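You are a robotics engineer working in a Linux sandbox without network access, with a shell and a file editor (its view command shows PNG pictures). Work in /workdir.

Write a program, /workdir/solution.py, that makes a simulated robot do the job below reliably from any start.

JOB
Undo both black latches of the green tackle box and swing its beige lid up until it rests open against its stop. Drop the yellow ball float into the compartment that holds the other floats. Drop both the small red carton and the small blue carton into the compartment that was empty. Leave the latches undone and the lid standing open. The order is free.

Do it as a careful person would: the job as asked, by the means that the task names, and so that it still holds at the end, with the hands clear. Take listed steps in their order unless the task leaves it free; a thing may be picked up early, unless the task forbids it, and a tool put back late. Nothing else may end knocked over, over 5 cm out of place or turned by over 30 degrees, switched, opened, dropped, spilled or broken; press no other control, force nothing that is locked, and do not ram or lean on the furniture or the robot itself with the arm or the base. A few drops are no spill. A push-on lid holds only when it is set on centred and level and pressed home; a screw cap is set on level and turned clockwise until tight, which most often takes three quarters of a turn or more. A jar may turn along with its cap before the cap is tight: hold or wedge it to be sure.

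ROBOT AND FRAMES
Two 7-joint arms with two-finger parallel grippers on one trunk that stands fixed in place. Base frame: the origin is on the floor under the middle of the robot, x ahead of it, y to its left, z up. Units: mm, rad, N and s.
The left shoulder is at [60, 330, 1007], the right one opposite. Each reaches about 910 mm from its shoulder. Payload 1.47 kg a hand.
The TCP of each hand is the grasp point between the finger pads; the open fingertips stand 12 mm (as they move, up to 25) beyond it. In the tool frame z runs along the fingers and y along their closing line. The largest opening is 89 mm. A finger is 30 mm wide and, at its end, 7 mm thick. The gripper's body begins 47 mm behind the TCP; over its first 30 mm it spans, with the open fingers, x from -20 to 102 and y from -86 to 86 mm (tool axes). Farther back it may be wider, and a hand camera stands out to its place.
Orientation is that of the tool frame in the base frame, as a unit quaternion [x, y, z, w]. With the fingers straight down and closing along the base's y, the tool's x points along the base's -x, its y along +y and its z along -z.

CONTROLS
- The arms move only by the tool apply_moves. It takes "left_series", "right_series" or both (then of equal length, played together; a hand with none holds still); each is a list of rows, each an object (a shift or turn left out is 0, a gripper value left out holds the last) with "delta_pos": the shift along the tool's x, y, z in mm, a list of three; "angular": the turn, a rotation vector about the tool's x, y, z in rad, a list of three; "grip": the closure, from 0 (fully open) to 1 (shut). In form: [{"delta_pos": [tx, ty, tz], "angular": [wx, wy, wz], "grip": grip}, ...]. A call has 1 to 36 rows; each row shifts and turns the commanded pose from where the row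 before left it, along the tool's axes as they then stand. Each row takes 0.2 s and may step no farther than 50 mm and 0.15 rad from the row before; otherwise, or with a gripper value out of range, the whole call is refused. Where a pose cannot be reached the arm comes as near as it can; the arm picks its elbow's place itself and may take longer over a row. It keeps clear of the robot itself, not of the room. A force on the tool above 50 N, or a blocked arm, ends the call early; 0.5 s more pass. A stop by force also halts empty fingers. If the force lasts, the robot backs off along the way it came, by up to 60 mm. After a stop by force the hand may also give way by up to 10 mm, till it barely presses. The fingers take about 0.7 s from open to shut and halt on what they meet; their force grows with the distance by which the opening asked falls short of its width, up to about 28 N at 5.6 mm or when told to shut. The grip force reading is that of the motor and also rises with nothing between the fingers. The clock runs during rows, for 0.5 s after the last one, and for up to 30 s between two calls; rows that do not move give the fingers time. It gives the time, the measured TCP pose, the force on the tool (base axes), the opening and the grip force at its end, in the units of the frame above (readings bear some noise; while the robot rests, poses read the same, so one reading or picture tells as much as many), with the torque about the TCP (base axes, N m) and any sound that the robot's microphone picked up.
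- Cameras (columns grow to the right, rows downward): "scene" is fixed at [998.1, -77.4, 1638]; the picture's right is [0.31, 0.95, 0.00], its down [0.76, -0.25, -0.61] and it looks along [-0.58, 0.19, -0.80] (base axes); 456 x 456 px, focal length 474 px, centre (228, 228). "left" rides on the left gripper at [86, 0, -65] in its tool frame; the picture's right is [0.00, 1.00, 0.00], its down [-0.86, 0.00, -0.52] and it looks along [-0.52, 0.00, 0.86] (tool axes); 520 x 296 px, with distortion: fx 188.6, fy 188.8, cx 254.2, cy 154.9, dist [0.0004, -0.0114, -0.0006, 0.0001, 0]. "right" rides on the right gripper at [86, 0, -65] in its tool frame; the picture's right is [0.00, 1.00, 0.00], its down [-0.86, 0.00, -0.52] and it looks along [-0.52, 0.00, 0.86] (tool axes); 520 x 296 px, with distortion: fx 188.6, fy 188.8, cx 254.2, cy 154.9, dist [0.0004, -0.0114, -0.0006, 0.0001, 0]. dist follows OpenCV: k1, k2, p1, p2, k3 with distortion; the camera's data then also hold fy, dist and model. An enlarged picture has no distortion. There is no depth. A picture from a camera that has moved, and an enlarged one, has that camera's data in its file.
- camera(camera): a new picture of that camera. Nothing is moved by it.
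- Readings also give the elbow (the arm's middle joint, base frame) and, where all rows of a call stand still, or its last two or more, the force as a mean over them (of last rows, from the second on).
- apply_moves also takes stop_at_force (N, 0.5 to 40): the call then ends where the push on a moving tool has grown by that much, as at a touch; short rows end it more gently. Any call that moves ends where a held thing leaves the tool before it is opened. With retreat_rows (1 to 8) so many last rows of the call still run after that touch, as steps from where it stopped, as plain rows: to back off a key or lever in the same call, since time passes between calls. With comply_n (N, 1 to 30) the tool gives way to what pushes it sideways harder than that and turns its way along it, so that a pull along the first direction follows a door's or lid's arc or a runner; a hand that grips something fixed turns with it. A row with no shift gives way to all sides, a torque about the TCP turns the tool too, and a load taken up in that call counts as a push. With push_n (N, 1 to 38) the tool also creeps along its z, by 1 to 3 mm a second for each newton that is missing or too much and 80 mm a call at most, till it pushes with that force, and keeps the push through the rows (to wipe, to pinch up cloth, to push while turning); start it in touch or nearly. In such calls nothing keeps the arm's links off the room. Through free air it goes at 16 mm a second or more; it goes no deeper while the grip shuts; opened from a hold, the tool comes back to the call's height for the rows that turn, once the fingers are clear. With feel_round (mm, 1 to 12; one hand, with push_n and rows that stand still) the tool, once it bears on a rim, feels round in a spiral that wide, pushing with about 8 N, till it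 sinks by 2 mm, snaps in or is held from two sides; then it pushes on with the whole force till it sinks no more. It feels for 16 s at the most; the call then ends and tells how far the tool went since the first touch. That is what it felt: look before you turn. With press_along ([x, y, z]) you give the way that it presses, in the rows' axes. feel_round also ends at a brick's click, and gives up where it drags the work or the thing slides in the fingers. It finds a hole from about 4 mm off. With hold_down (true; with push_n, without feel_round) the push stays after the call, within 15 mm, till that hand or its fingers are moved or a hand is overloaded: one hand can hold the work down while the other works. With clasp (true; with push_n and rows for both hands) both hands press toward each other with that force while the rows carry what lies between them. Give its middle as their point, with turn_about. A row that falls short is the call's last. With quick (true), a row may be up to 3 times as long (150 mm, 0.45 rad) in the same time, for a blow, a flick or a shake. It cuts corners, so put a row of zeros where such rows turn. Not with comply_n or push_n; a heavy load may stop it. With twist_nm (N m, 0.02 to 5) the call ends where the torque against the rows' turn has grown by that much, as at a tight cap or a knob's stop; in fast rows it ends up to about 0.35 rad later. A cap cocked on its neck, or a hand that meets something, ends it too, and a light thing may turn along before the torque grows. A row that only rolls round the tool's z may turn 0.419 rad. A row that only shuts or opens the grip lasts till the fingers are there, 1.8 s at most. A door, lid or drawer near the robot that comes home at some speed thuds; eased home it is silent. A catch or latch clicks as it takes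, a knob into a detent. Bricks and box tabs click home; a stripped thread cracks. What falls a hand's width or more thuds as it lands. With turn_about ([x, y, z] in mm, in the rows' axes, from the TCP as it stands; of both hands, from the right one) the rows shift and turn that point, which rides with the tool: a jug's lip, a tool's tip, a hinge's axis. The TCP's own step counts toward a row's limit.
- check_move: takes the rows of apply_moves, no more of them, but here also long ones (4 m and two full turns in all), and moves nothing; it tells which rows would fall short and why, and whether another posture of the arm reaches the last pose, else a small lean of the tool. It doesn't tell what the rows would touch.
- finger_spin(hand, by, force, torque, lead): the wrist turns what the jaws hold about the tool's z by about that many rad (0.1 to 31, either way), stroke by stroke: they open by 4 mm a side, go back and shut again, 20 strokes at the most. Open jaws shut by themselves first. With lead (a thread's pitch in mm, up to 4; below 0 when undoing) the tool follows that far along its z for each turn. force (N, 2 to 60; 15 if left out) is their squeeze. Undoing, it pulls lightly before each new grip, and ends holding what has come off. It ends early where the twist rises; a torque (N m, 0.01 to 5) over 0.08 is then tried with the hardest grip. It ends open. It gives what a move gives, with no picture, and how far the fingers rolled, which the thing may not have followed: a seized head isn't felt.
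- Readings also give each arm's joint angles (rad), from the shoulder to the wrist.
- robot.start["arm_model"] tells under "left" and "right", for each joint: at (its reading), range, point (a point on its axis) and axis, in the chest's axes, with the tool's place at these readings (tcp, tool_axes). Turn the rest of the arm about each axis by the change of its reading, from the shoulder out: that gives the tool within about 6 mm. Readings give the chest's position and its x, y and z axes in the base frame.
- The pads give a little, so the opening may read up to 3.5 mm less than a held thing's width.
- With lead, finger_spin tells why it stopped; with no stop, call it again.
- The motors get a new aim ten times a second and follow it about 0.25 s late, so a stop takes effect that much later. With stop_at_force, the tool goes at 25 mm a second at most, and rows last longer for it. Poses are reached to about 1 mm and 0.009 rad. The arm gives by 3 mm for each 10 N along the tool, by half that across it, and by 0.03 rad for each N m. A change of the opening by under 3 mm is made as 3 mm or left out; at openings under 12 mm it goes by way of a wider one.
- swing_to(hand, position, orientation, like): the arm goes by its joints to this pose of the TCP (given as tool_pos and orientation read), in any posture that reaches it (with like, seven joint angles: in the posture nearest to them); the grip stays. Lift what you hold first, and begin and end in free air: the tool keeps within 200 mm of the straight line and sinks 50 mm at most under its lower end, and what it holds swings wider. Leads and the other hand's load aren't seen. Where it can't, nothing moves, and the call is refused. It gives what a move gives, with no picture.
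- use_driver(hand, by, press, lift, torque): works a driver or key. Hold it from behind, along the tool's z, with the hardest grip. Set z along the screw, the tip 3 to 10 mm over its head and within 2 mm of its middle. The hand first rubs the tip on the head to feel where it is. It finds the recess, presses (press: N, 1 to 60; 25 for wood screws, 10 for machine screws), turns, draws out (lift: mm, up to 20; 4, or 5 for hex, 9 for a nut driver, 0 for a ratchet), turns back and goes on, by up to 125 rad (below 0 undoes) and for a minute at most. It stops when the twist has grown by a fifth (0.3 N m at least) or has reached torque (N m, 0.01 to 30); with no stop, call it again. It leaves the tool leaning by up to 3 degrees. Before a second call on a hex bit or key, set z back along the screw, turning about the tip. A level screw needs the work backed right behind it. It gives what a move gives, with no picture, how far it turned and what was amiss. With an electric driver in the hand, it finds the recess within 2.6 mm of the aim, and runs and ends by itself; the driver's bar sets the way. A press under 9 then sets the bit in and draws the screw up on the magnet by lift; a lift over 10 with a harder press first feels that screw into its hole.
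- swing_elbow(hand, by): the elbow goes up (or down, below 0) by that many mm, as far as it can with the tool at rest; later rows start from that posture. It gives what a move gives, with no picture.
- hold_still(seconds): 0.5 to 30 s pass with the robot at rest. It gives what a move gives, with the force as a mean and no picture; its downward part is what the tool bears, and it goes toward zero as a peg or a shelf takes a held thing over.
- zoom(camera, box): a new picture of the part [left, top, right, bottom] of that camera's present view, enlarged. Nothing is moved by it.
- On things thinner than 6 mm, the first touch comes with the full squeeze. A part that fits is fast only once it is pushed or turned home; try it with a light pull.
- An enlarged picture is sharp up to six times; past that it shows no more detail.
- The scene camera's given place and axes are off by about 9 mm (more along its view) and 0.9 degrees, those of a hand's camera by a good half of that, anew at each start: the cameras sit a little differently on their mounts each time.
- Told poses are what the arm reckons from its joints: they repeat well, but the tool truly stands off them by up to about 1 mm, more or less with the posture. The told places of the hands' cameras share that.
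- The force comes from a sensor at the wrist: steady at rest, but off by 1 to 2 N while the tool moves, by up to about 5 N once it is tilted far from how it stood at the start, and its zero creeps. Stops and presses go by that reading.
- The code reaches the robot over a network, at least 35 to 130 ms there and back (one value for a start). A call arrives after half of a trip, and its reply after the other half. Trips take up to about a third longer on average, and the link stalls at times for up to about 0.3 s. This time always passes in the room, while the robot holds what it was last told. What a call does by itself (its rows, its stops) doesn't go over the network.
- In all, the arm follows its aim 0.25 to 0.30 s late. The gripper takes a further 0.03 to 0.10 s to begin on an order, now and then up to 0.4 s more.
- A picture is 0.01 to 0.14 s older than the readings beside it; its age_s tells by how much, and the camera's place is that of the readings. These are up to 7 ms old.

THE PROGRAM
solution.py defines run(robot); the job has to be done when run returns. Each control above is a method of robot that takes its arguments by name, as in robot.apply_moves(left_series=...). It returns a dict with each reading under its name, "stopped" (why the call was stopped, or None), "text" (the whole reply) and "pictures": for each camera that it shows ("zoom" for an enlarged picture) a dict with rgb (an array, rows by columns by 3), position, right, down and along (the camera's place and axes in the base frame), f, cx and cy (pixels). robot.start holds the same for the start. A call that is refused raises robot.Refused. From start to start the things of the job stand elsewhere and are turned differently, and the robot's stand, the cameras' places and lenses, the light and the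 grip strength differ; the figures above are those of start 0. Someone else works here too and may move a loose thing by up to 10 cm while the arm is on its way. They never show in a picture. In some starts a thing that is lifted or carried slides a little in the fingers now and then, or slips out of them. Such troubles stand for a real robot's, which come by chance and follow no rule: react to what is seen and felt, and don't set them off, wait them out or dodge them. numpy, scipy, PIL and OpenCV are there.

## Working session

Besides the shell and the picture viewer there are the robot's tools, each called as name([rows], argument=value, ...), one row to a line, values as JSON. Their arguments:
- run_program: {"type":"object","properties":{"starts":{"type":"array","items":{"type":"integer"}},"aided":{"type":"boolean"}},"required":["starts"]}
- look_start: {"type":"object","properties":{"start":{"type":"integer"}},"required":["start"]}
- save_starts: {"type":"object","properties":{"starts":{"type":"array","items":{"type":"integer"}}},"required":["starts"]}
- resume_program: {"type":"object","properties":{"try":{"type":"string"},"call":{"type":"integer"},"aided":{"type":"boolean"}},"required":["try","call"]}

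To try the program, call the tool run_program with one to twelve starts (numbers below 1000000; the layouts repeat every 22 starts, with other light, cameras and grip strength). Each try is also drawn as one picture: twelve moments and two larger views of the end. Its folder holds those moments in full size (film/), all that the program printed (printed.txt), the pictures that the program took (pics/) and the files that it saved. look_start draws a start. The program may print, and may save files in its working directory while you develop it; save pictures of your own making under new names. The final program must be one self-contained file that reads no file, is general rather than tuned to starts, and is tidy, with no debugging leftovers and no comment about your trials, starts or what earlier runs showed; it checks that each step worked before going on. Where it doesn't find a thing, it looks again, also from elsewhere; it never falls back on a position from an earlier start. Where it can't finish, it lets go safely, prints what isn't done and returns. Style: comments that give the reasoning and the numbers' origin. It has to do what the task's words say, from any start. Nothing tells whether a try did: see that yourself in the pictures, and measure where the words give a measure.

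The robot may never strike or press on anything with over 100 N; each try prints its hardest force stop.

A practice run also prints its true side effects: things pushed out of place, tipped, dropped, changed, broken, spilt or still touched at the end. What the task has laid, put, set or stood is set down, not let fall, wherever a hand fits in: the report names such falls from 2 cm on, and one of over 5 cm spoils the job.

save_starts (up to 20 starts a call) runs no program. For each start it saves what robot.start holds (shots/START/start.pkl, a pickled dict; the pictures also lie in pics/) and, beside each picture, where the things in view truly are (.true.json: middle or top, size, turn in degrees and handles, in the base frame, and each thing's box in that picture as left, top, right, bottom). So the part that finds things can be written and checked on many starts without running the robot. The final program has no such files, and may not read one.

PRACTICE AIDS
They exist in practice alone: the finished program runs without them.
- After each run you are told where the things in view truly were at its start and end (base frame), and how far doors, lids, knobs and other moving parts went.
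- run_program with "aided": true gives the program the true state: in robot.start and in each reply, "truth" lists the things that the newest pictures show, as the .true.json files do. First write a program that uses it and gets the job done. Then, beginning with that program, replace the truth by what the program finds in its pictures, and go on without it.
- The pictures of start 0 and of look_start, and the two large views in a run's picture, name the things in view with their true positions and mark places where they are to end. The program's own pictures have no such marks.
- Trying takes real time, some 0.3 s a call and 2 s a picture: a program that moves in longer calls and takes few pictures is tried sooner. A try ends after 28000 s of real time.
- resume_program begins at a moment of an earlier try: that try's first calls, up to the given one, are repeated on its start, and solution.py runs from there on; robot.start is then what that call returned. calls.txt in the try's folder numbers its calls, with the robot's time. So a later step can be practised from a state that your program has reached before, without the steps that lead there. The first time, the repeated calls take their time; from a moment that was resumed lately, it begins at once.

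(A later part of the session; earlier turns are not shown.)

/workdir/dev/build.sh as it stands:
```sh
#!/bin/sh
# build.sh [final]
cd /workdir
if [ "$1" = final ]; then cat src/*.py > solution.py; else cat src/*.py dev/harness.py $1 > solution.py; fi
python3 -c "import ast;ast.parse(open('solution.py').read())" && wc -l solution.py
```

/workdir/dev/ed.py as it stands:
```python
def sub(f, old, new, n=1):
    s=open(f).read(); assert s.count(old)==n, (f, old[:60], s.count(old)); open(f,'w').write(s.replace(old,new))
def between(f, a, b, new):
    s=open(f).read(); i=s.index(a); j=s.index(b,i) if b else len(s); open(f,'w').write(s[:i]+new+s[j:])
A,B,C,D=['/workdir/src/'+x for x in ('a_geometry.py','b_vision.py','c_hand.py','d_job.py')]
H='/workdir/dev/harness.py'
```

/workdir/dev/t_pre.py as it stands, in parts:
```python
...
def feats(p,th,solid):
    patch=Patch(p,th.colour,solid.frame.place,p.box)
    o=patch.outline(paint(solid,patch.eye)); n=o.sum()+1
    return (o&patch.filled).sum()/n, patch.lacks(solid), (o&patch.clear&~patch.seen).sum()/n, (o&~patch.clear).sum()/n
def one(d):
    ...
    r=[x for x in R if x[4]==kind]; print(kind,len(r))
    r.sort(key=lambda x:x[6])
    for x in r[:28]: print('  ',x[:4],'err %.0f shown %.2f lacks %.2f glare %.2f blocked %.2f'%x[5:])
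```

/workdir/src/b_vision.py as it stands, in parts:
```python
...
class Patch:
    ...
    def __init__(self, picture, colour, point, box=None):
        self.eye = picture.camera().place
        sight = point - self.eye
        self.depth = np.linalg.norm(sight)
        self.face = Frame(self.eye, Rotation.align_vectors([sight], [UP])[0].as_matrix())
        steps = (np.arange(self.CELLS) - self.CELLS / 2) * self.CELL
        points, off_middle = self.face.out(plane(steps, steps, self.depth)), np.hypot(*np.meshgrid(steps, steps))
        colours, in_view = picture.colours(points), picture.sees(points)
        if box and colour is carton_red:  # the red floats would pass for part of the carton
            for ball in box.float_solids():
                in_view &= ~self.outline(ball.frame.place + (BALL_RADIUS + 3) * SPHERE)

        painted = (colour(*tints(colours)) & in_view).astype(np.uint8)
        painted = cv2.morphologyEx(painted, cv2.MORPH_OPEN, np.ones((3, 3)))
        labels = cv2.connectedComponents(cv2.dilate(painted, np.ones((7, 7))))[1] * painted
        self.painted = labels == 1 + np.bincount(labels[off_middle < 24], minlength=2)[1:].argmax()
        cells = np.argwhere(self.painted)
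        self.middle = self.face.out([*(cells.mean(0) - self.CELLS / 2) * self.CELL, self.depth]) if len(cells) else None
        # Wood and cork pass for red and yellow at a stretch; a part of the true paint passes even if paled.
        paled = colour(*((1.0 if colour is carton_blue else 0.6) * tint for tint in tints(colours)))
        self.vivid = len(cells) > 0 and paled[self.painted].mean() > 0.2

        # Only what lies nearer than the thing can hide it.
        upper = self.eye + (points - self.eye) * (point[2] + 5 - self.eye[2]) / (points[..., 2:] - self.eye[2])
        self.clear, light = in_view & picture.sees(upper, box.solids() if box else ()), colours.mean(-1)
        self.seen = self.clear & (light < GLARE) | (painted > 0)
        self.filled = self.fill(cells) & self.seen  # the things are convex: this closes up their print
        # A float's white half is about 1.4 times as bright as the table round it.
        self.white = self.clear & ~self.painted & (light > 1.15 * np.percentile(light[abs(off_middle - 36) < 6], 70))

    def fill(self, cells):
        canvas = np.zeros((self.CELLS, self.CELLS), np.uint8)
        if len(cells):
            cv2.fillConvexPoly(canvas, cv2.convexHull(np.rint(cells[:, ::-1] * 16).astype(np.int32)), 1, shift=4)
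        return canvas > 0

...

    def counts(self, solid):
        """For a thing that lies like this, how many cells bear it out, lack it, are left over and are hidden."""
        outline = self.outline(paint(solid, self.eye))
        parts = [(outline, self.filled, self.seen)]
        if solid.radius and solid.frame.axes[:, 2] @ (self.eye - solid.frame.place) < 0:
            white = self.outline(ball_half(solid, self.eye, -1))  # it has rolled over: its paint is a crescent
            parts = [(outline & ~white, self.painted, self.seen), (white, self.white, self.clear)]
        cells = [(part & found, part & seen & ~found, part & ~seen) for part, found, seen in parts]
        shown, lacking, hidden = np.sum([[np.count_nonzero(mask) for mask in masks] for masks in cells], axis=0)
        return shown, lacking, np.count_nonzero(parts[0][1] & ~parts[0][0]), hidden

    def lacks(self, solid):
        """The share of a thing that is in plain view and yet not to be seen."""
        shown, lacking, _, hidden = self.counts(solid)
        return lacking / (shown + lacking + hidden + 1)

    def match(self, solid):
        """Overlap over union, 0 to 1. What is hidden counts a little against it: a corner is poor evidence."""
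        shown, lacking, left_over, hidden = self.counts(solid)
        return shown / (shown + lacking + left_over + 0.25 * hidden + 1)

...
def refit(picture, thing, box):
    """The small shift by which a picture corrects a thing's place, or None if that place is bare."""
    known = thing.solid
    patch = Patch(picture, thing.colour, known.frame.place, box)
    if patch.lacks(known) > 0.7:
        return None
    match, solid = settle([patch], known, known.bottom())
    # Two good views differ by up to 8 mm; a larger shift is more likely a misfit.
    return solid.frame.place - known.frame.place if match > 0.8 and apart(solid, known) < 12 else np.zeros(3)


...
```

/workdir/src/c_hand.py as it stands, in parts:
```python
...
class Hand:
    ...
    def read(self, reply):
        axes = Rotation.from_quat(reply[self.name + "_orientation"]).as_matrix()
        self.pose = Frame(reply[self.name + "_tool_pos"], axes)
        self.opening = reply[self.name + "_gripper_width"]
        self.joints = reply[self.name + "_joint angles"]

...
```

```bash
cd /workdir && grep -n "filled\|counts(" src/*.py && python3 - <<'E'
exec(open('/workdir/dev/ed.py').read())
sub(B,'''        self.filled = self.fill(cells) & self.seen  # the things are convex: this closes up their print
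''','''        self.hull = self.fill(cells)  # the things are convex: this closes up their print
''')
sub(B,'''    def counts(self, solid):
''','''    def counts(self, solid, seen):
''')
sub(B,'''        parts = [(outline, self.filled, self.seen)]
''','''        parts = [(outline, self.hull & seen, seen)]
''')
sub(B,'''            parts = [(outline & ~white, self.painted, self.seen), (white, self.white, self.clear)]
        cells = [(part & found, part & seen & ~found, part & ~seen) for part, found, seen in parts]
''','''            parts = [(outline & ~white, self.painted, seen), (white, self.white, self.clear)]
        cells = [(part & found, part & view & ~found, part & ~view) for part, found, view in parts]
''')
sub(B,'''        """The share of a thing that is in plain view and yet not to be seen."""
        shown, lacking, _, hidden = self.counts(solid)
''','''        """The share of a thing that nothing hides and yet is not to be seen, be it for glare."""
        shown, lacking, _, hidden = self.counts(solid, self.clear)
''')
sub(B,'''        shown, lacking, left_over, hidden = self.counts(solid)
''','''        shown, lacking, left_over, hidden = self.counts(solid, self.seen)
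''')
sub(B,'''    if patch.lacks(known) > 0.7:
''','''    if patch.lacks(known) > 0.7:  # glare on its top, or the hand's shadow, takes up to two thirds
''')
E
sed -i 's/patch.filled/patch.hull\&patch.seen/; s/r.sort(key=lambda x:x\[6\])/r.sort(key=lambda x:-x[7])/; s/r\[:28\]/r[:15]/' dev/t_pre.py; python3 dev/t_pre.py 031 032 033 034 035 036
```

```text
src/b_vision.py:322:        self.filled = self.fill(cells) & self.seen  # the things are convex: this closes up their print
src/b_vision.py:337:    def counts(self, solid):
src/b_vision.py:340:        parts = [(outline, self.filled, self.seen)]
src/b_vision.py:350:        shown, lacking, _, hidden = self.counts(solid)
src/b_vision.py:355:        shown, lacking, left_over, hidden = self.counts(solid)
still 374
   ('031_start59', 160, 'blue carton', 2) err 3 shown 0.34 lacks 0.62 glare 0.62 blocked 0.00
   ('034_start73', 227, 'blue carton', 2) err 2 shown 0.49 lacks 0.51 glare 0.02 blocked 0.00
   ('031_start53', 154, 'blue carton', 2) err 4 shown 0.51 lacks 0.49 glare 0.27 blocked 0.00
   ('035_start89', 169, 'blue carton', 2) err 2 shown 0.51 lacks 0.45 glare 0.36 blocked 0.00
   ('035_start81', 154, 'blue carton', 2) err 3 shown 0.70 lacks 0.24 glare 0.18 blocked 0.00
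   ('033_start67', 209, 'blue carton', 1) err 2 shown 0.70 lacks 0.24 glare 0.06 blocked 0.00
   ('033_start64', 331, 'red carton', 1) err 6 shown 0.79 lacks 0.21 glare 0.00 blocked 0.00
   ('033_start64', 473, 'red carton', 2) err 5 shown 0.79 lacks 0.21 glare 0.00 blocked 0.00
   ('033_start64', 470, 'red carton', 1) err 5 shown 0.80 lacks 0.20 glare 0.00 blocked 0.00
   ('031_start59', 157, 'blue carton', 1) err 3 shown 0.68 lacks 0.20 glare 0.21 blocked 0.00
   ('034_start70', 202, 'blue carton', 2) err 2 shown 0.78 lacks 0.19 glare 0.06 blocked 0.00
   ('036_start97', 163, 'blue carton', 2) err 1 shown 0.40 lacks 0.19 glare 0.00 blocked 0.50
   ('036_start94', 128, 'yellow float', 1) err 3 shown 0.83 lacks 0.17 glare 0.00 blocked 0.00
   ('033_start64', 424, 'red carton', 1) err 4 shown 0.83 lacks 0.17 glare 0.00 blocked 0.00
   ('033_start64', 447, 'red carton', 1) err 4 shown 0.83 lacks 0.17 glare 0.00 blocked 0.00
moved 15
   ('036_start97', 142, 'blue carton', 2) err 99 shown 0.00 lacks 1.00 glare 0.00 blocked 0.00
   ('035_start91', 155, 'blue carton', 2) err 59 shown 0.00 lacks 1.00 glare 0.00 blocked 0.00
   ('034_start71', 175, 'blue carton', 2) err 97 shown 0.00 lacks 1.00 glare 0.00 blocked 0.00
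   ('035_start87', 154, 'blue carton', 2) err 72 shown 0.00 lacks 1.00 glare 0.20 blocked 0.00
   ('035_start89', 148, 'blue carton', 2) err 69 shown 0.00 lacks 1.00 glare 0.00 blocked 0.00
   ('036_start95', 118, 'yellow float', 1) err 67 shown 0.00 lacks 1.00 glare 0.00 blocked 0.00
   ('033_start64', 122, 'yellow float', 1) err 51 shown 0.00 lacks 1.00 glare 0.00 blocked 0.00
   ('036_start99', 121, 'yellow float', 2) err 73 shown 0.00 lacks 1.00 glare 0.00 blocked 0.00
   ('036_start98', 181, 'red carton', 2) err 80 shown 0.00 lacks 1.00 glare 0.00 blocked 0.00
   ('035_start82', 142, 'blue carton', 2) err 81 shown 0.01 lacks 0.98 glare 0.00 blocked 0.01
   ('033_start68', 197, 'blue carton', 1) err 58 shown 0.05 lacks 0.95 glare 0.00 blocked 0.00
   ('034_start73', 180, 'blue carton', 1) err 42 shown 0.22 lacks 0.78 glare 0.00 blocked 0.00
   ('031_start50', 121, 'yellow float', 2) err 38 shown 0.12 lacks 0.76 glare 0.00 blocked 0.12
   ('034_start71', 224, 'blue carton', 1) err 88 shown 0.73 lacks 0.27 glare 0.00 blocked 0.00
   ('034_start71', 227, 'blue carton', 2) err 88 shown 0.76 lacks 0.09 glare 0.00 blocked 0.15
```

```bash
cd /workdir && dev/build.sh final && awk 'length > 120' solution.py; cp solution.py dev/final_candidate_2.py; md5sum solution.py
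```

```text
1634 solution.py
36a2153137e90640d90d44915bfee07f  solution.py
```

run_program(starts=[1011,1012,1013,1014,1015,1016,1017,1018,1019,1020,1021])

```text
start 1011: the program ran to its end; ended at 322 s after 214 calls; force stops 0; side effects: none; picture: runs/038_start1011/film.png
truly, at the start (base frame, mm): left tackle box latch middle [561.0, 145.0, 823.0], turned to -0.0 degrees (shut 0.0, open 80.0); right tackle box latch middle [561.0, -45.0, 823.0], turned to -0.0 degrees (shut 0.0, open 80.0); tackle box lid middle [649.0, 50.0, 827.0], turned to -0.0 degrees (shut 0.0, open 104.0); fishing float middle [569.0, -290.0, 778.0], turned 144.0 degrees; carton of swivels middle [596.0, -356.0, 770.0], turned 135.0 degrees; carton of snaps middle [506.0, 124.0, 770.0], turned -93.0 degrees
truly, at the end (base frame, mm): left tackle box latch middle [554.0, 140.0, 807.0], turned to 80.0 degrees (shut 0.0, open 80.0); right tackle box latch middle [562.0, -50.0, 807.0], turned to 80.0 degrees (shut 0.0, open 80.0); tackle box lid middle [779.0, 54.0, 906.0], turned to 104.0 degrees (shut 0.0, open 104.0); fishing float middle [672.0, 19.0, 782.0], turned 143.0 degrees; tackle box float compartment top [666.0, 48.0, 764.0], turned -88.0 degrees; carton of swivels middle [707.0, -65.0, 774.0], turned 91.0 degrees; tackle box flasher compartment top [670.0, -54.0, 764.0], turned -88.0 degrees; carton of snaps middle [641.0, -51.0, 774.0], turned -134.0 degrees; small lead sinker middle [599.0, 156.0, 770.0], turned -90.0 degrees; small lead sinker middle [629.0, 148.0, 770.0], turned -97.0 degrees
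truly, parts that move: left tackle box latch turns from 0 (shut) to 80 (open) degrees: -0 at the start, -0 to 80 on the way, 80 at the end; right tackle box latch turns from 0 (shut) to 80 (open) degrees: -0 at the start, -0 to 80 on the way, 80 at the end; tackle box lid turns from 0 (shut) to 104 (open) degrees: -0 at the start, -0 to 104 on the way, 104 at the end
all done

start 1012: the program ran to its end; ended at 330 s after 211 calls; force stops 0; side effects: none; picture: runs/038_start1012/film.png
truly, at the start (base frame, mm): left tackle box latch middle [561.0, 145.0, 823.0], turned to -0.0 degrees (shut 0.0, open 80.0); right tackle box latch middle [561.0, -45.0, 823.0], turned to -0.0 degrees (shut 0.0, open 80.0); tackle box lid middle [649.0, 50.0, 827.0], turned to -0.0 degrees (shut 0.0, open 104.0); fishing float middle [656.0, -147.0, 778.0], turned -161.0 degrees; carton of swivels middle [539.0, -206.0, 770.0], turned -145.0 degrees; carton of snaps middle [652.0, 330.0, 770.0], turned 127.0 degrees
truly, at the end (base frame, mm): left tackle box latch middle [549.0, 140.0, 807.0], turned to 80.0 degrees (shut 0.0, open 80.0); right tackle box latch middle [556.0, -49.0, 807.0], turned to 80.0 degrees (shut 0.0, open 80.0); tackle box lid middle [774.0, 54.0, 906.0], turned to 104.0 degrees (shut 0.0, open 104.0); fishing float middle [616.0, 75.0, 782.0], turned -159.0 degrees; tackle box float compartment top [661.0, 49.0, 764.0], turned -88.0 degrees; carton of swivels middle [704.0, -61.0, 774.0], turned -88.0 degrees; tackle box flasher compartment top [665.0, -53.0, 764.0], turned -88.0 degrees; carton of snaps middle [642.0, -56.0, 774.0], turned 122.0 degrees; small lead sinker middle [595.0, 156.0, 770.0], turned -90.0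 degrees; small lead sinker middle [625.0, 149.0, 770.0], turned -97.0 degrees
truly, parts that move: left tackle box latch turns from 0 (shut) to 80 (open) degrees: -0 at the start, -0 to 80 on the way, 80 at the end; right tackle box latch turns from 0 (shut) to 80 (open) degrees: -0 at the start, -0 to 80 on the way, 80 at the end; tackle box lid turns from 0 (shut) to 104 (open) degrees: -0 at the start, -0 to 104 on the way, 104 at the end
all done

start 1013: the program ran to its end; ended at 333 s after 221 calls; force stops 0; side effects: none; picture: runs/038_start1013/film.png
truly, at the start (base frame, mm): left tackle box latch middle [561.0, 145.0, 823.0], turned to -0.0 degrees (shut 0.0, open 80.0); right tackle box latch middle [561.0, -45.0, 823.0], turned to -0.0 degrees (shut 0.0, open 80.0); tackle box lid middle [649.0, 50.0, 827.0], turned to -0.0 degrees (shut 0.0, open 104.0); fishing float middle [637.0, -254.0, 778.0], turned 63.0 degrees; carton of swivels middle [515.0, -472.0, 770.0], turned 158.0 degrees; carton of snaps middle [651.0, 314.0, 770.0], turned 162.0 degrees
truly, at the end (base frame, mm): left tackle box latch middle [551.0, 136.0, 807.0], turned to 80.0 degrees (shut 0.0, open 80.0); right tackle box latch middle [560.0, -54.0, 807.0], turned to 80.0 degrees (shut 0.0, open 80.0); tackle box lid middle [776.0, 52.0, 906.0], turned to 104.0 degrees (shut 0.0, open 104.0); fishing float middle [669.0, 21.0, 782.0], turned 61.0 degrees; tackle box float compartment top [664.0, 46.0, 764.0], turned -87.0 degrees; carton of swivels middle [714.0, -64.0, 774.0], turned 93.0 degrees; tackle box flasher compartment top [669.0, -56.0, 764.0], turned -87.0 degrees; carton of snaps middle [649.0, -67.0, 774.0], turned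 93.0 degrees; small lead sinker middle [597.0, 153.0, 770.0], turned -90.0 degrees; small lead sinker middle [626.0, 146.0, 770.0], turned -96.0 degrees
truly, parts that move: left tackle box latch turns from 0 (shut) to 80 (open) degrees: -0 at the start, -0 to 80 on the way, 80 at the end; right tackle box latch turns from 0 (shut) to 80 (open) degrees: -0 at the start, -0 to 80 on the way, 80 at the end; tackle box lid turns from 0 (shut) to 104 (open) degrees: -0 at the start, -0 to 104 on the way, 104 at the end
all done

start 1014: the program ran to its end; ended at 343 s after 228 calls; force stops 0; side effects: none; picture: runs/038_start1014/film.png
truly, at the start (base frame, mm): left tackle box latch middle [561.0, 145.0, 823.0], turned to -0.0 degrees (shut 0.0, open 80.0); right tackle box latch middle [561.0, -45.0, 823.0], turned to -0.0 degrees (shut 0.0, open 80.0); tackle box lid middle [649.0, 50.0, 827.0], turned to -0.0 degrees (shut 0.0, open 104.0); fishing float middle [704.0, -279.0, 778.0], turned -114.0 degrees; carton of swivels middle [501.0, -407.0, 770.0], turned 56.0 degrees; carton of snaps middle [639.0, 248.0, 770.0], turned 31.0 degrees
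truly, at the end (base frame, mm): left tackle box latch middle [549.0, 143.0, 807.0], turned to 80.0 degrees (shut 0.0, open 80.0); right tackle box latch middle [553.0, -47.0, 807.0], turned to 80.0 degrees (shut 0.0, open 80.0); tackle box lid middle [772.0, 52.0, 906.0], turned to 104.0 degrees (shut 0.0, open 104.0); fishing float middle [696.0, 80.0, 782.0], turned -124.0 degrees; tackle box float compartment top [659.0, 49.0, 764.0], turned -89.0 degrees; carton of swivels middle [701.0, -61.0, 774.0], turned 92.0 degrees; tackle box flasher compartment top [661.0, -53.0, 764.0], turned -89.0 degrees; carton of snaps middle [630.0, -60.0, 774.0], turned -29.0 degrees; small lead sinker middle [595.0, 158.0, 770.0], turned -91.0 degrees; small lead sinker middle [625.0, 150.0, 770.0], turned -98.0 degrees
truly, parts that move: left tackle box latch turns from 0 (shut) to 80 (open) degrees: -0 at the start, -0 to 80 on the way, 80 at the end; right tackle box latch turns from 0 (shut) to 80 (open) degrees: -0 at the start, -0 to 80 on the way, 80 at the end; tackle box lid turns from 0 (shut) to 104 (open) degrees: -0 at the start, -0 to 104 on the way, 104 at the end
trying the yellow float again, since it no longer lies where it was seen
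all done

start 1015: the program ran to its end; ended at 318 s after 213 calls; force stops 0; side effects: none; picture: runs/038_start1015/film.png
truly, at the start (base frame, mm): left tackle box latch middle [561.0, 145.0, 823.0], turned to -0.0 degrees (shut 0.0, open 80.0); right tackle box latch middle [561.0, -45.0, 823.0], turned to -0.0 degrees (shut 0.0, open 80.0); tackle box lid middle [649.0, 50.0, 827.0], turned to -0.0 degrees (shut 0.0, open 104.0); fishing float middle [524.0, -117.0, 778.0], turned 65.0 degrees; carton of swivels middle [518.0, -210.0, 770.0], turned 115.0 degrees; carton of snaps middle [508.0, 211.0, 770.0], turned 146.0 degrees
truly, at the end (base frame, mm): left tackle box latch middle [550.0, 140.0, 807.0], turned to 80.0 degrees (shut 0.0, open 80.0); right tackle box latch middle [554.0, -50.0, 807.0], turned to 80.0 degrees (shut 0.0, open 80.0); tackle box lid middle [773.0, 51.0, 906.0], turned to 104.0 degrees (shut 0.0, open 104.0); fishing float middle [664.0, 20.0, 782.0], turned 82.0 degrees; tackle box float compartment top [660.0, 47.0, 764.0], turned -89.0 degrees; carton of swivels middle [700.0, -65.0, 774.0], turned 92.0 degrees; tackle box flasher compartment top [663.0, -55.0, 764.0], turned -89.0 degrees; carton of snaps middle [639.0, -46.0, 774.0], turned 122.0 degrees; small lead sinker middle [595.0, 156.0, 770.0], turned -91.0 degrees; small lead sinker middle [625.0, 148.0, 770.0], turned -98.0 degrees
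truly, parts that move: left tackle box latch turns from 0 (shut) to 80 (open) degrees: -0 at the start, -0 to 80 on the way, 80 at the end; right tackle box latch turns from 0 (shut) to 80 (open) degrees: -0 at the start, -0 to 80 on the way, 80 at the end; tackle box lid turns from 0 (shut) to 104 (open) degrees: -0 at the start, -0 to 104 on the way, 104 at the end
all done

start 1016: the program ran to its end; ended at 320 s after 214 calls; force stops 0; side effects: none; picture: runs/038_start1016/film.png
truly, at the start (base frame, mm): left tackle box latch middle [561.0, 195.0, 823.0], turned to -0.0 degrees (shut 0.0, open 80.0); right tackle box latch middle [561.0, 5.0, 823.0], turned to -0.0 degrees (shut 0.0, open 80.0); tackle box lid middle [649.0, 100.0, 827.0], turned to -0.0 degrees (shut 0.0, open 104.0); fishing float middle [548.0, -362.0, 778.0], turned -136.0 degrees; carton of swivels middle [579.0, -447.0, 770.0], turned 170.0 degrees; carton of snaps middle [609.0, 318.0, 770.0], turned -6.0 degrees
truly, at the end (base frame, mm): left tackle box latch middle [550.0, 189.0, 807.0], turned to 80.0 degrees (shut 0.0, open 80.0); right tackle box latch middle [557.0, -1.0, 807.0], turned to 80.0 degrees (shut 0.0, open 80.0); tackle box lid middle [775.0, 102.0, 906.0], turned to 104.0 degrees (shut 0.0, open 104.0); fishing float middle [664.0, 71.0, 782.0], turned -137.0 degrees; tackle box float compartment top [662.0, 97.0, 764.0], turned -88.0 degrees; carton of swivels middle [707.0, -13.0, 774.0], turned -88.0 degrees; tackle box flasher compartment top [666.0, -5.0, 764.0], turned -88.0 degrees; carton of snaps middle [643.0, -24.0, 774.0], turned 0.0 degrees; small lead sinker middle [596.0, 205.0, 770.0], turned -90.0 degrees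; small lead sinker middle [625.0, 197.0, 770.0], turned -97.0 degrees; medium lead sinker middle [657.0, 206.0, 772.0], turned -78.0 degrees
truly, parts that move: left tackle box latch turns from 0 (shut) to 80 (open) degrees: -0 at the start, -0 to 80 on the way, 80 at the end; right tackle box latch turns from 0 (shut) to 80 (open) degrees: -0 at the start, -0 to 80 on the way, 80 at the end; tackle box lid turns from 0 (shut) to 104 (open) degrees: -0 at the start, -0 to 104 on the way, 104 at the end
all done

start 1017: the program ran to its end; ended at 318 s after 211 calls; force stops 0; side effects: none; picture: runs/038_start1017/film.png
truly, at the start (base frame, mm): left tackle box latch middle [561.0, 195.0, 823.0], turned to -0.0 degrees (shut 0.0, open 80.0); right tackle box latch middle [561.0, 5.0, 823.0], turned to -0.0 degrees (shut 0.0, open 80.0); tackle box lid middle [649.0, 100.0, 827.0], turned to -0.0 degrees (shut 0.0, open 104.0); fishing float middle [519.0, -265.0, 778.0], turned -127.0 degrees; carton of swivels middle [683.0, -183.0, 770.0], turned -128.0 degrees; carton of snaps middle [682.0, 403.0, 770.0], turned 14.0 degrees
truly, at the end (base frame, mm): left tackle box latch middle [555.0, 189.0, 807.0], turned to 80.0 degrees (shut 0.0, open 80.0); right tackle box latch middle [561.0, -1.0, 807.0], turned to 80.0 degrees (shut 0.0, open 80.0); tackle box lid middle [779.0, 102.0, 906.0], turned to 104.0 degrees (shut 0.0, open 104.0); fishing float middle [674.0, 69.0, 782.0], turned -126.0 degrees; tackle box float compartment top [666.0, 97.0, 764.0], turned -88.0 degrees; carton of swivels middle [706.0, -11.0, 774.0], turned -89.0 degrees; tackle box flasher compartment top [670.0, -5.0, 764.0], turned -88.0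 degrees; carton of snaps middle [645.0, -1.0, 774.0], turned 62.0 degrees; small lead sinker middle [600.0, 205.0, 770.0], turned -90.0 degrees; small lead sinker middle [630.0, 197.0, 770.0], turned -97.0 degrees; medium lead sinker middle [661.0, 206.0, 772.0], turned -78.0 degrees
truly, parts that move: left tackle box latch turns from 0 (shut) to 80 (open) degrees: -0 at the start, -0 to 80 on the way, 80 at the end; right tackle box latch turns from 0 (shut) to 80 (open) degrees: -0 at the start, -0 to 80 on the way, 80 at the end; tackle box lid turns from 0 (shut) to 104 (open) degrees: -0 at the start, -0 to 104 on the way, 104 at the end
all done

start 1018: the program ran to its end; ended at 349 s after 228 calls; force stops 0; side effects: none; picture: runs/038_start1018/film.png
truly, at the start (base frame, mm): left tackle box latch middle [561.0, 145.0, 823.0], turned to -0.0 degrees (shut 0.0, open 80.0); right tackle box latch middle [561.0, -45.0, 823.0], turned to -0.0 degrees (shut 0.0, open 80.0); tackle box lid middle [649.0, 50.0, 827.0], turned to -0.0 degrees (shut 0.0, open 104.0); fishing float middle [653.0, -150.0, 778.0], turned -31.0 degrees; carton of swivels middle [516.0, -303.0, 770.0], turned -146.0 degrees; carton of snaps middle [690.0, 333.0, 770.0], turned -112.0 degrees
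truly, at the end (base frame, mm): left tackle box latch middle [552.0, 139.0, 807.0], turned to 80.0 degrees (shut 0.0, open 80.0); right tackle box latch middle [554.0, -51.0, 807.0], turned to 80.0 degrees (shut 0.0, open 80.0); tackle box lid middle [774.0, 47.0, 906.0], turned to 104.0 degrees (shut 0.0, open 104.0); fishing float middle [661.0, 19.0, 782.0], turned -32.0 degrees; tackle box float compartment top [662.0, 44.0, 764.0], turned -89.0 degrees; carton of swivels middle [701.0, -65.0, 774.0], turned -91.0 degrees; tackle box flasher compartment top [663.0, -58.0, 764.0], turned -89.0 degrees; carton of snaps middle [639.0, -67.0, 774.0], turned -89.0 degrees; small lead sinker middle [598.0, 154.0, 770.0], turned -92.0 degrees; small lead sinker middle [628.0, 146.0, 770.0], turned -98.0 degrees
truly, parts that move: left tackle box latch turns from 0 (shut) to 80 (open) degrees: -0 at the start, -0 to 80 on the way, 80 at the end; right tackle box latch turns from 0 (shut) to 80 (open) degrees: -0 at the start, -0 to 80 on the way, 80 at the end; tackle box lid turns from 0 (shut) to 104 (open) degrees: -0 at the start, -0 to 104 on the way, 104 at the end
trying the yellow float again, since it no longer lies where it was seen
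all done

start 1019: the program ran to its end; ended at 316 s after 205 calls; force stops 0; side effects: none; picture: runs/038_start1019/film.png
truly, at the start (base frame, mm): left tackle box latch middle [561.0, 145.0, 823.0], turned to -0.0 degrees (shut 0.0, open 80.0); right tackle box latch middle [561.0, -45.0, 823.0], turned to -0.0 degrees (shut 0.0, open 80.0); tackle box lid middle [649.0, 50.0, 827.0], turned to -0.0 degrees (shut 0.0, open 104.0); fishing float middle [711.0, -298.0, 778.0], turned 127.0 degrees; carton of swivels middle [505.0, -473.0, 770.0], turned -35.0 degrees; carton of snaps middle [718.0, 316.0, 770.0], turned 63.0 degrees
truly, at the end (base frame, mm): left tackle box latch middle [552.0, 139.0, 807.0], turned to 80.0 degrees (shut 0.0, open 80.0); right tackle box latch middle [558.0, -51.0, 807.0], turned to 80.0 degrees (shut 0.0, open 80.0); tackle box lid middle [776.0, 51.0, 906.0], turned to 104.0 degrees (shut 0.0, open 104.0); fishing float middle [725.0, 77.0, 780.0], turned 104.0 degrees; tackle box float compartment top [663.0, 46.0, 764.0], turned -88.0 degrees; carton of swivels middle [703.0, -63.0, 774.0], turned -88.0 degrees; tackle box flasher compartment top [666.0, -56.0, 764.0], turned -88.0 degrees; carton of snaps middle [638.0, -60.0, 774.0], turned 122.0 degrees; small lead sinker middle [597.0, 155.0, 770.0], turned -91.0 degrees; small lead sinker middle [627.0, 147.0, 770.0], turned -97.0 degrees
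truly, parts that move: left tackle box latch turns from 0 (shut) to 80 (open) degrees: -0 at the start, -0 to 80 on the way, 80 at the end; right tackle box latch turns from 0 (shut) to 80 (open) degrees: -0 at the start, -0 to 80 on the way, 80 at the end; tackle box lid turns from 0 (shut) to 104 (open) degrees: -0 at the start, -0 to 104 on the way, 104 at the end
all done

start 1020: the program ran to its end; ended at 317 s after 211 calls; force stops 0; side effects: none; picture: runs/038_start1020/film.png
truly, at the start (base frame, mm): left tackle box latch middle [561.0, 145.0, 823.0], turned to -0.0 degrees (shut 0.0, open 80.0); right tackle box latch middle [561.0, -45.0, 823.0], turned to -0.0 degrees (shut 0.0, open 80.0); tackle box lid middle [649.0, 50.0, 827.0], turned to -0.0 degrees (shut 0.0, open 104.0); fishing float middle [657.0, -166.0, 778.0], turned -91.0 degrees; carton of swivels middle [615.0, -438.0, 770.0], turned -110.0 degrees; carton of snaps middle [627.0, 344.0, 770.0], turned 40.0 degrees
truly, at the end (base frame, mm): left tackle box latch middle [552.0, 143.0, 807.0], turned to 80.0 degrees (shut 0.0, open 80.0); right tackle box latch middle [555.0, -47.0, 807.0], turned to 80.0 degrees (shut 0.0, open 80.0); tackle box lid middle [774.0, 51.0, 906.0], turned to 104.0 degrees (shut 0.0, open 104.0); fishing float middle [662.0, 19.0, 782.0], turned -89.0 degrees; tackle box float compartment top [662.0, 48.0, 764.0], turned -89.0 degrees; carton of swivels middle [703.0, -61.0, 774.0], turned -90.0 degrees; tackle box flasher compartment top [663.0, -54.0, 764.0], turned -89.0 degrees; carton of snaps middle [638.0, -65.0, 774.0], turned 90.0 degrees; small lead sinker middle [598.0, 158.0, 770.0], turned -91.0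 degrees; small lead sinker middle [627.0, 149.0, 770.0], turned -98.0 degrees
truly, parts that move: left tackle box latch turns from 0 (shut) to 80 (open) degrees: -0 at the start, -0 to 80 on the way, 80 at the end; right tackle box latch turns from 0 (shut) to 80 (open) degrees: -0 at the start, -0 to 80 on the way, 80 at the end; tackle box lid turns from 0 (shut) to 104 (open) degrees: -0 at the start, -0 to 104 on the way, 104 at the end
all done

start 1021: the program ran to its end; ended at 364 s after 230 calls; force stops 0; side effects: none; picture: runs/038_start1021/film.png
truly, at the start (base frame, mm): left tackle box latch middle [511.0, 95.0, 823.0], turned to -0.0 degrees (shut 0.0, open 80.0); right tackle box latch middle [511.0, -95.0, 823.0], turned to -0.0 degrees (shut 0.0, open 80.0); tackle box lid middle [599.0, 0.0, 827.0], turned to -0.0 degrees (shut 0.0, open 104.0); fishing float middle [479.0, -222.0, 778.0], turned 28.0 degrees; carton of swivels middle [653.0, -244.0, 770.0], turned 53.0 degrees; carton of snaps middle [634.0, 295.0, 770.0], turned -123.0 degrees
truly, at the end (base frame, mm): left tackle box latch middle [500.0, 90.0, 807.0], turned to 80.0 degrees (shut 0.0, open 80.0); right tackle box latch middle [502.0, -100.0, 807.0], turned to 80.0 degrees (shut 0.0, open 80.0); tackle box lid middle [722.0, -3.0, 906.0], turned to 104.0 degrees (shut 0.0, open 104.0); fishing float middle [612.0, -34.0, 782.0], turned 27.0 degrees; tackle box float compartment top [609.0, -5.0, 764.0], turned -90.0 degrees; carton of swivels middle [644.0, -113.0, 774.0], turned 0.0 degrees; tackle box flasher compartment top [610.0, -107.0, 764.0], turned -90.0 degrees; carton of snaps middle [576.0, -106.0, 774.0], turned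 -44.0 degrees; small lead sinker middle [546.0, 105.0, 770.0], turned -92.0 degrees; small lead sinker middle [576.0, 96.0, 770.0], turned -99.0 degrees
truly, parts that move: left tackle box latch turns from 0 (shut) to 80 (open) degrees: -0 at the start, -0 to 80 on the way, 80 at the end; right tackle box latch turns from 0 (shut) to 80 (open) degrees: -0 at the start, -0 to 80 on the way, 80 at the end; tackle box lid turns from 0 (shut) to 104 (open) degrees: -0 at the start, -0 to 104 on the way, 104 at the end
trying the red carton again, since it no longer lies where it was seen
all done
```

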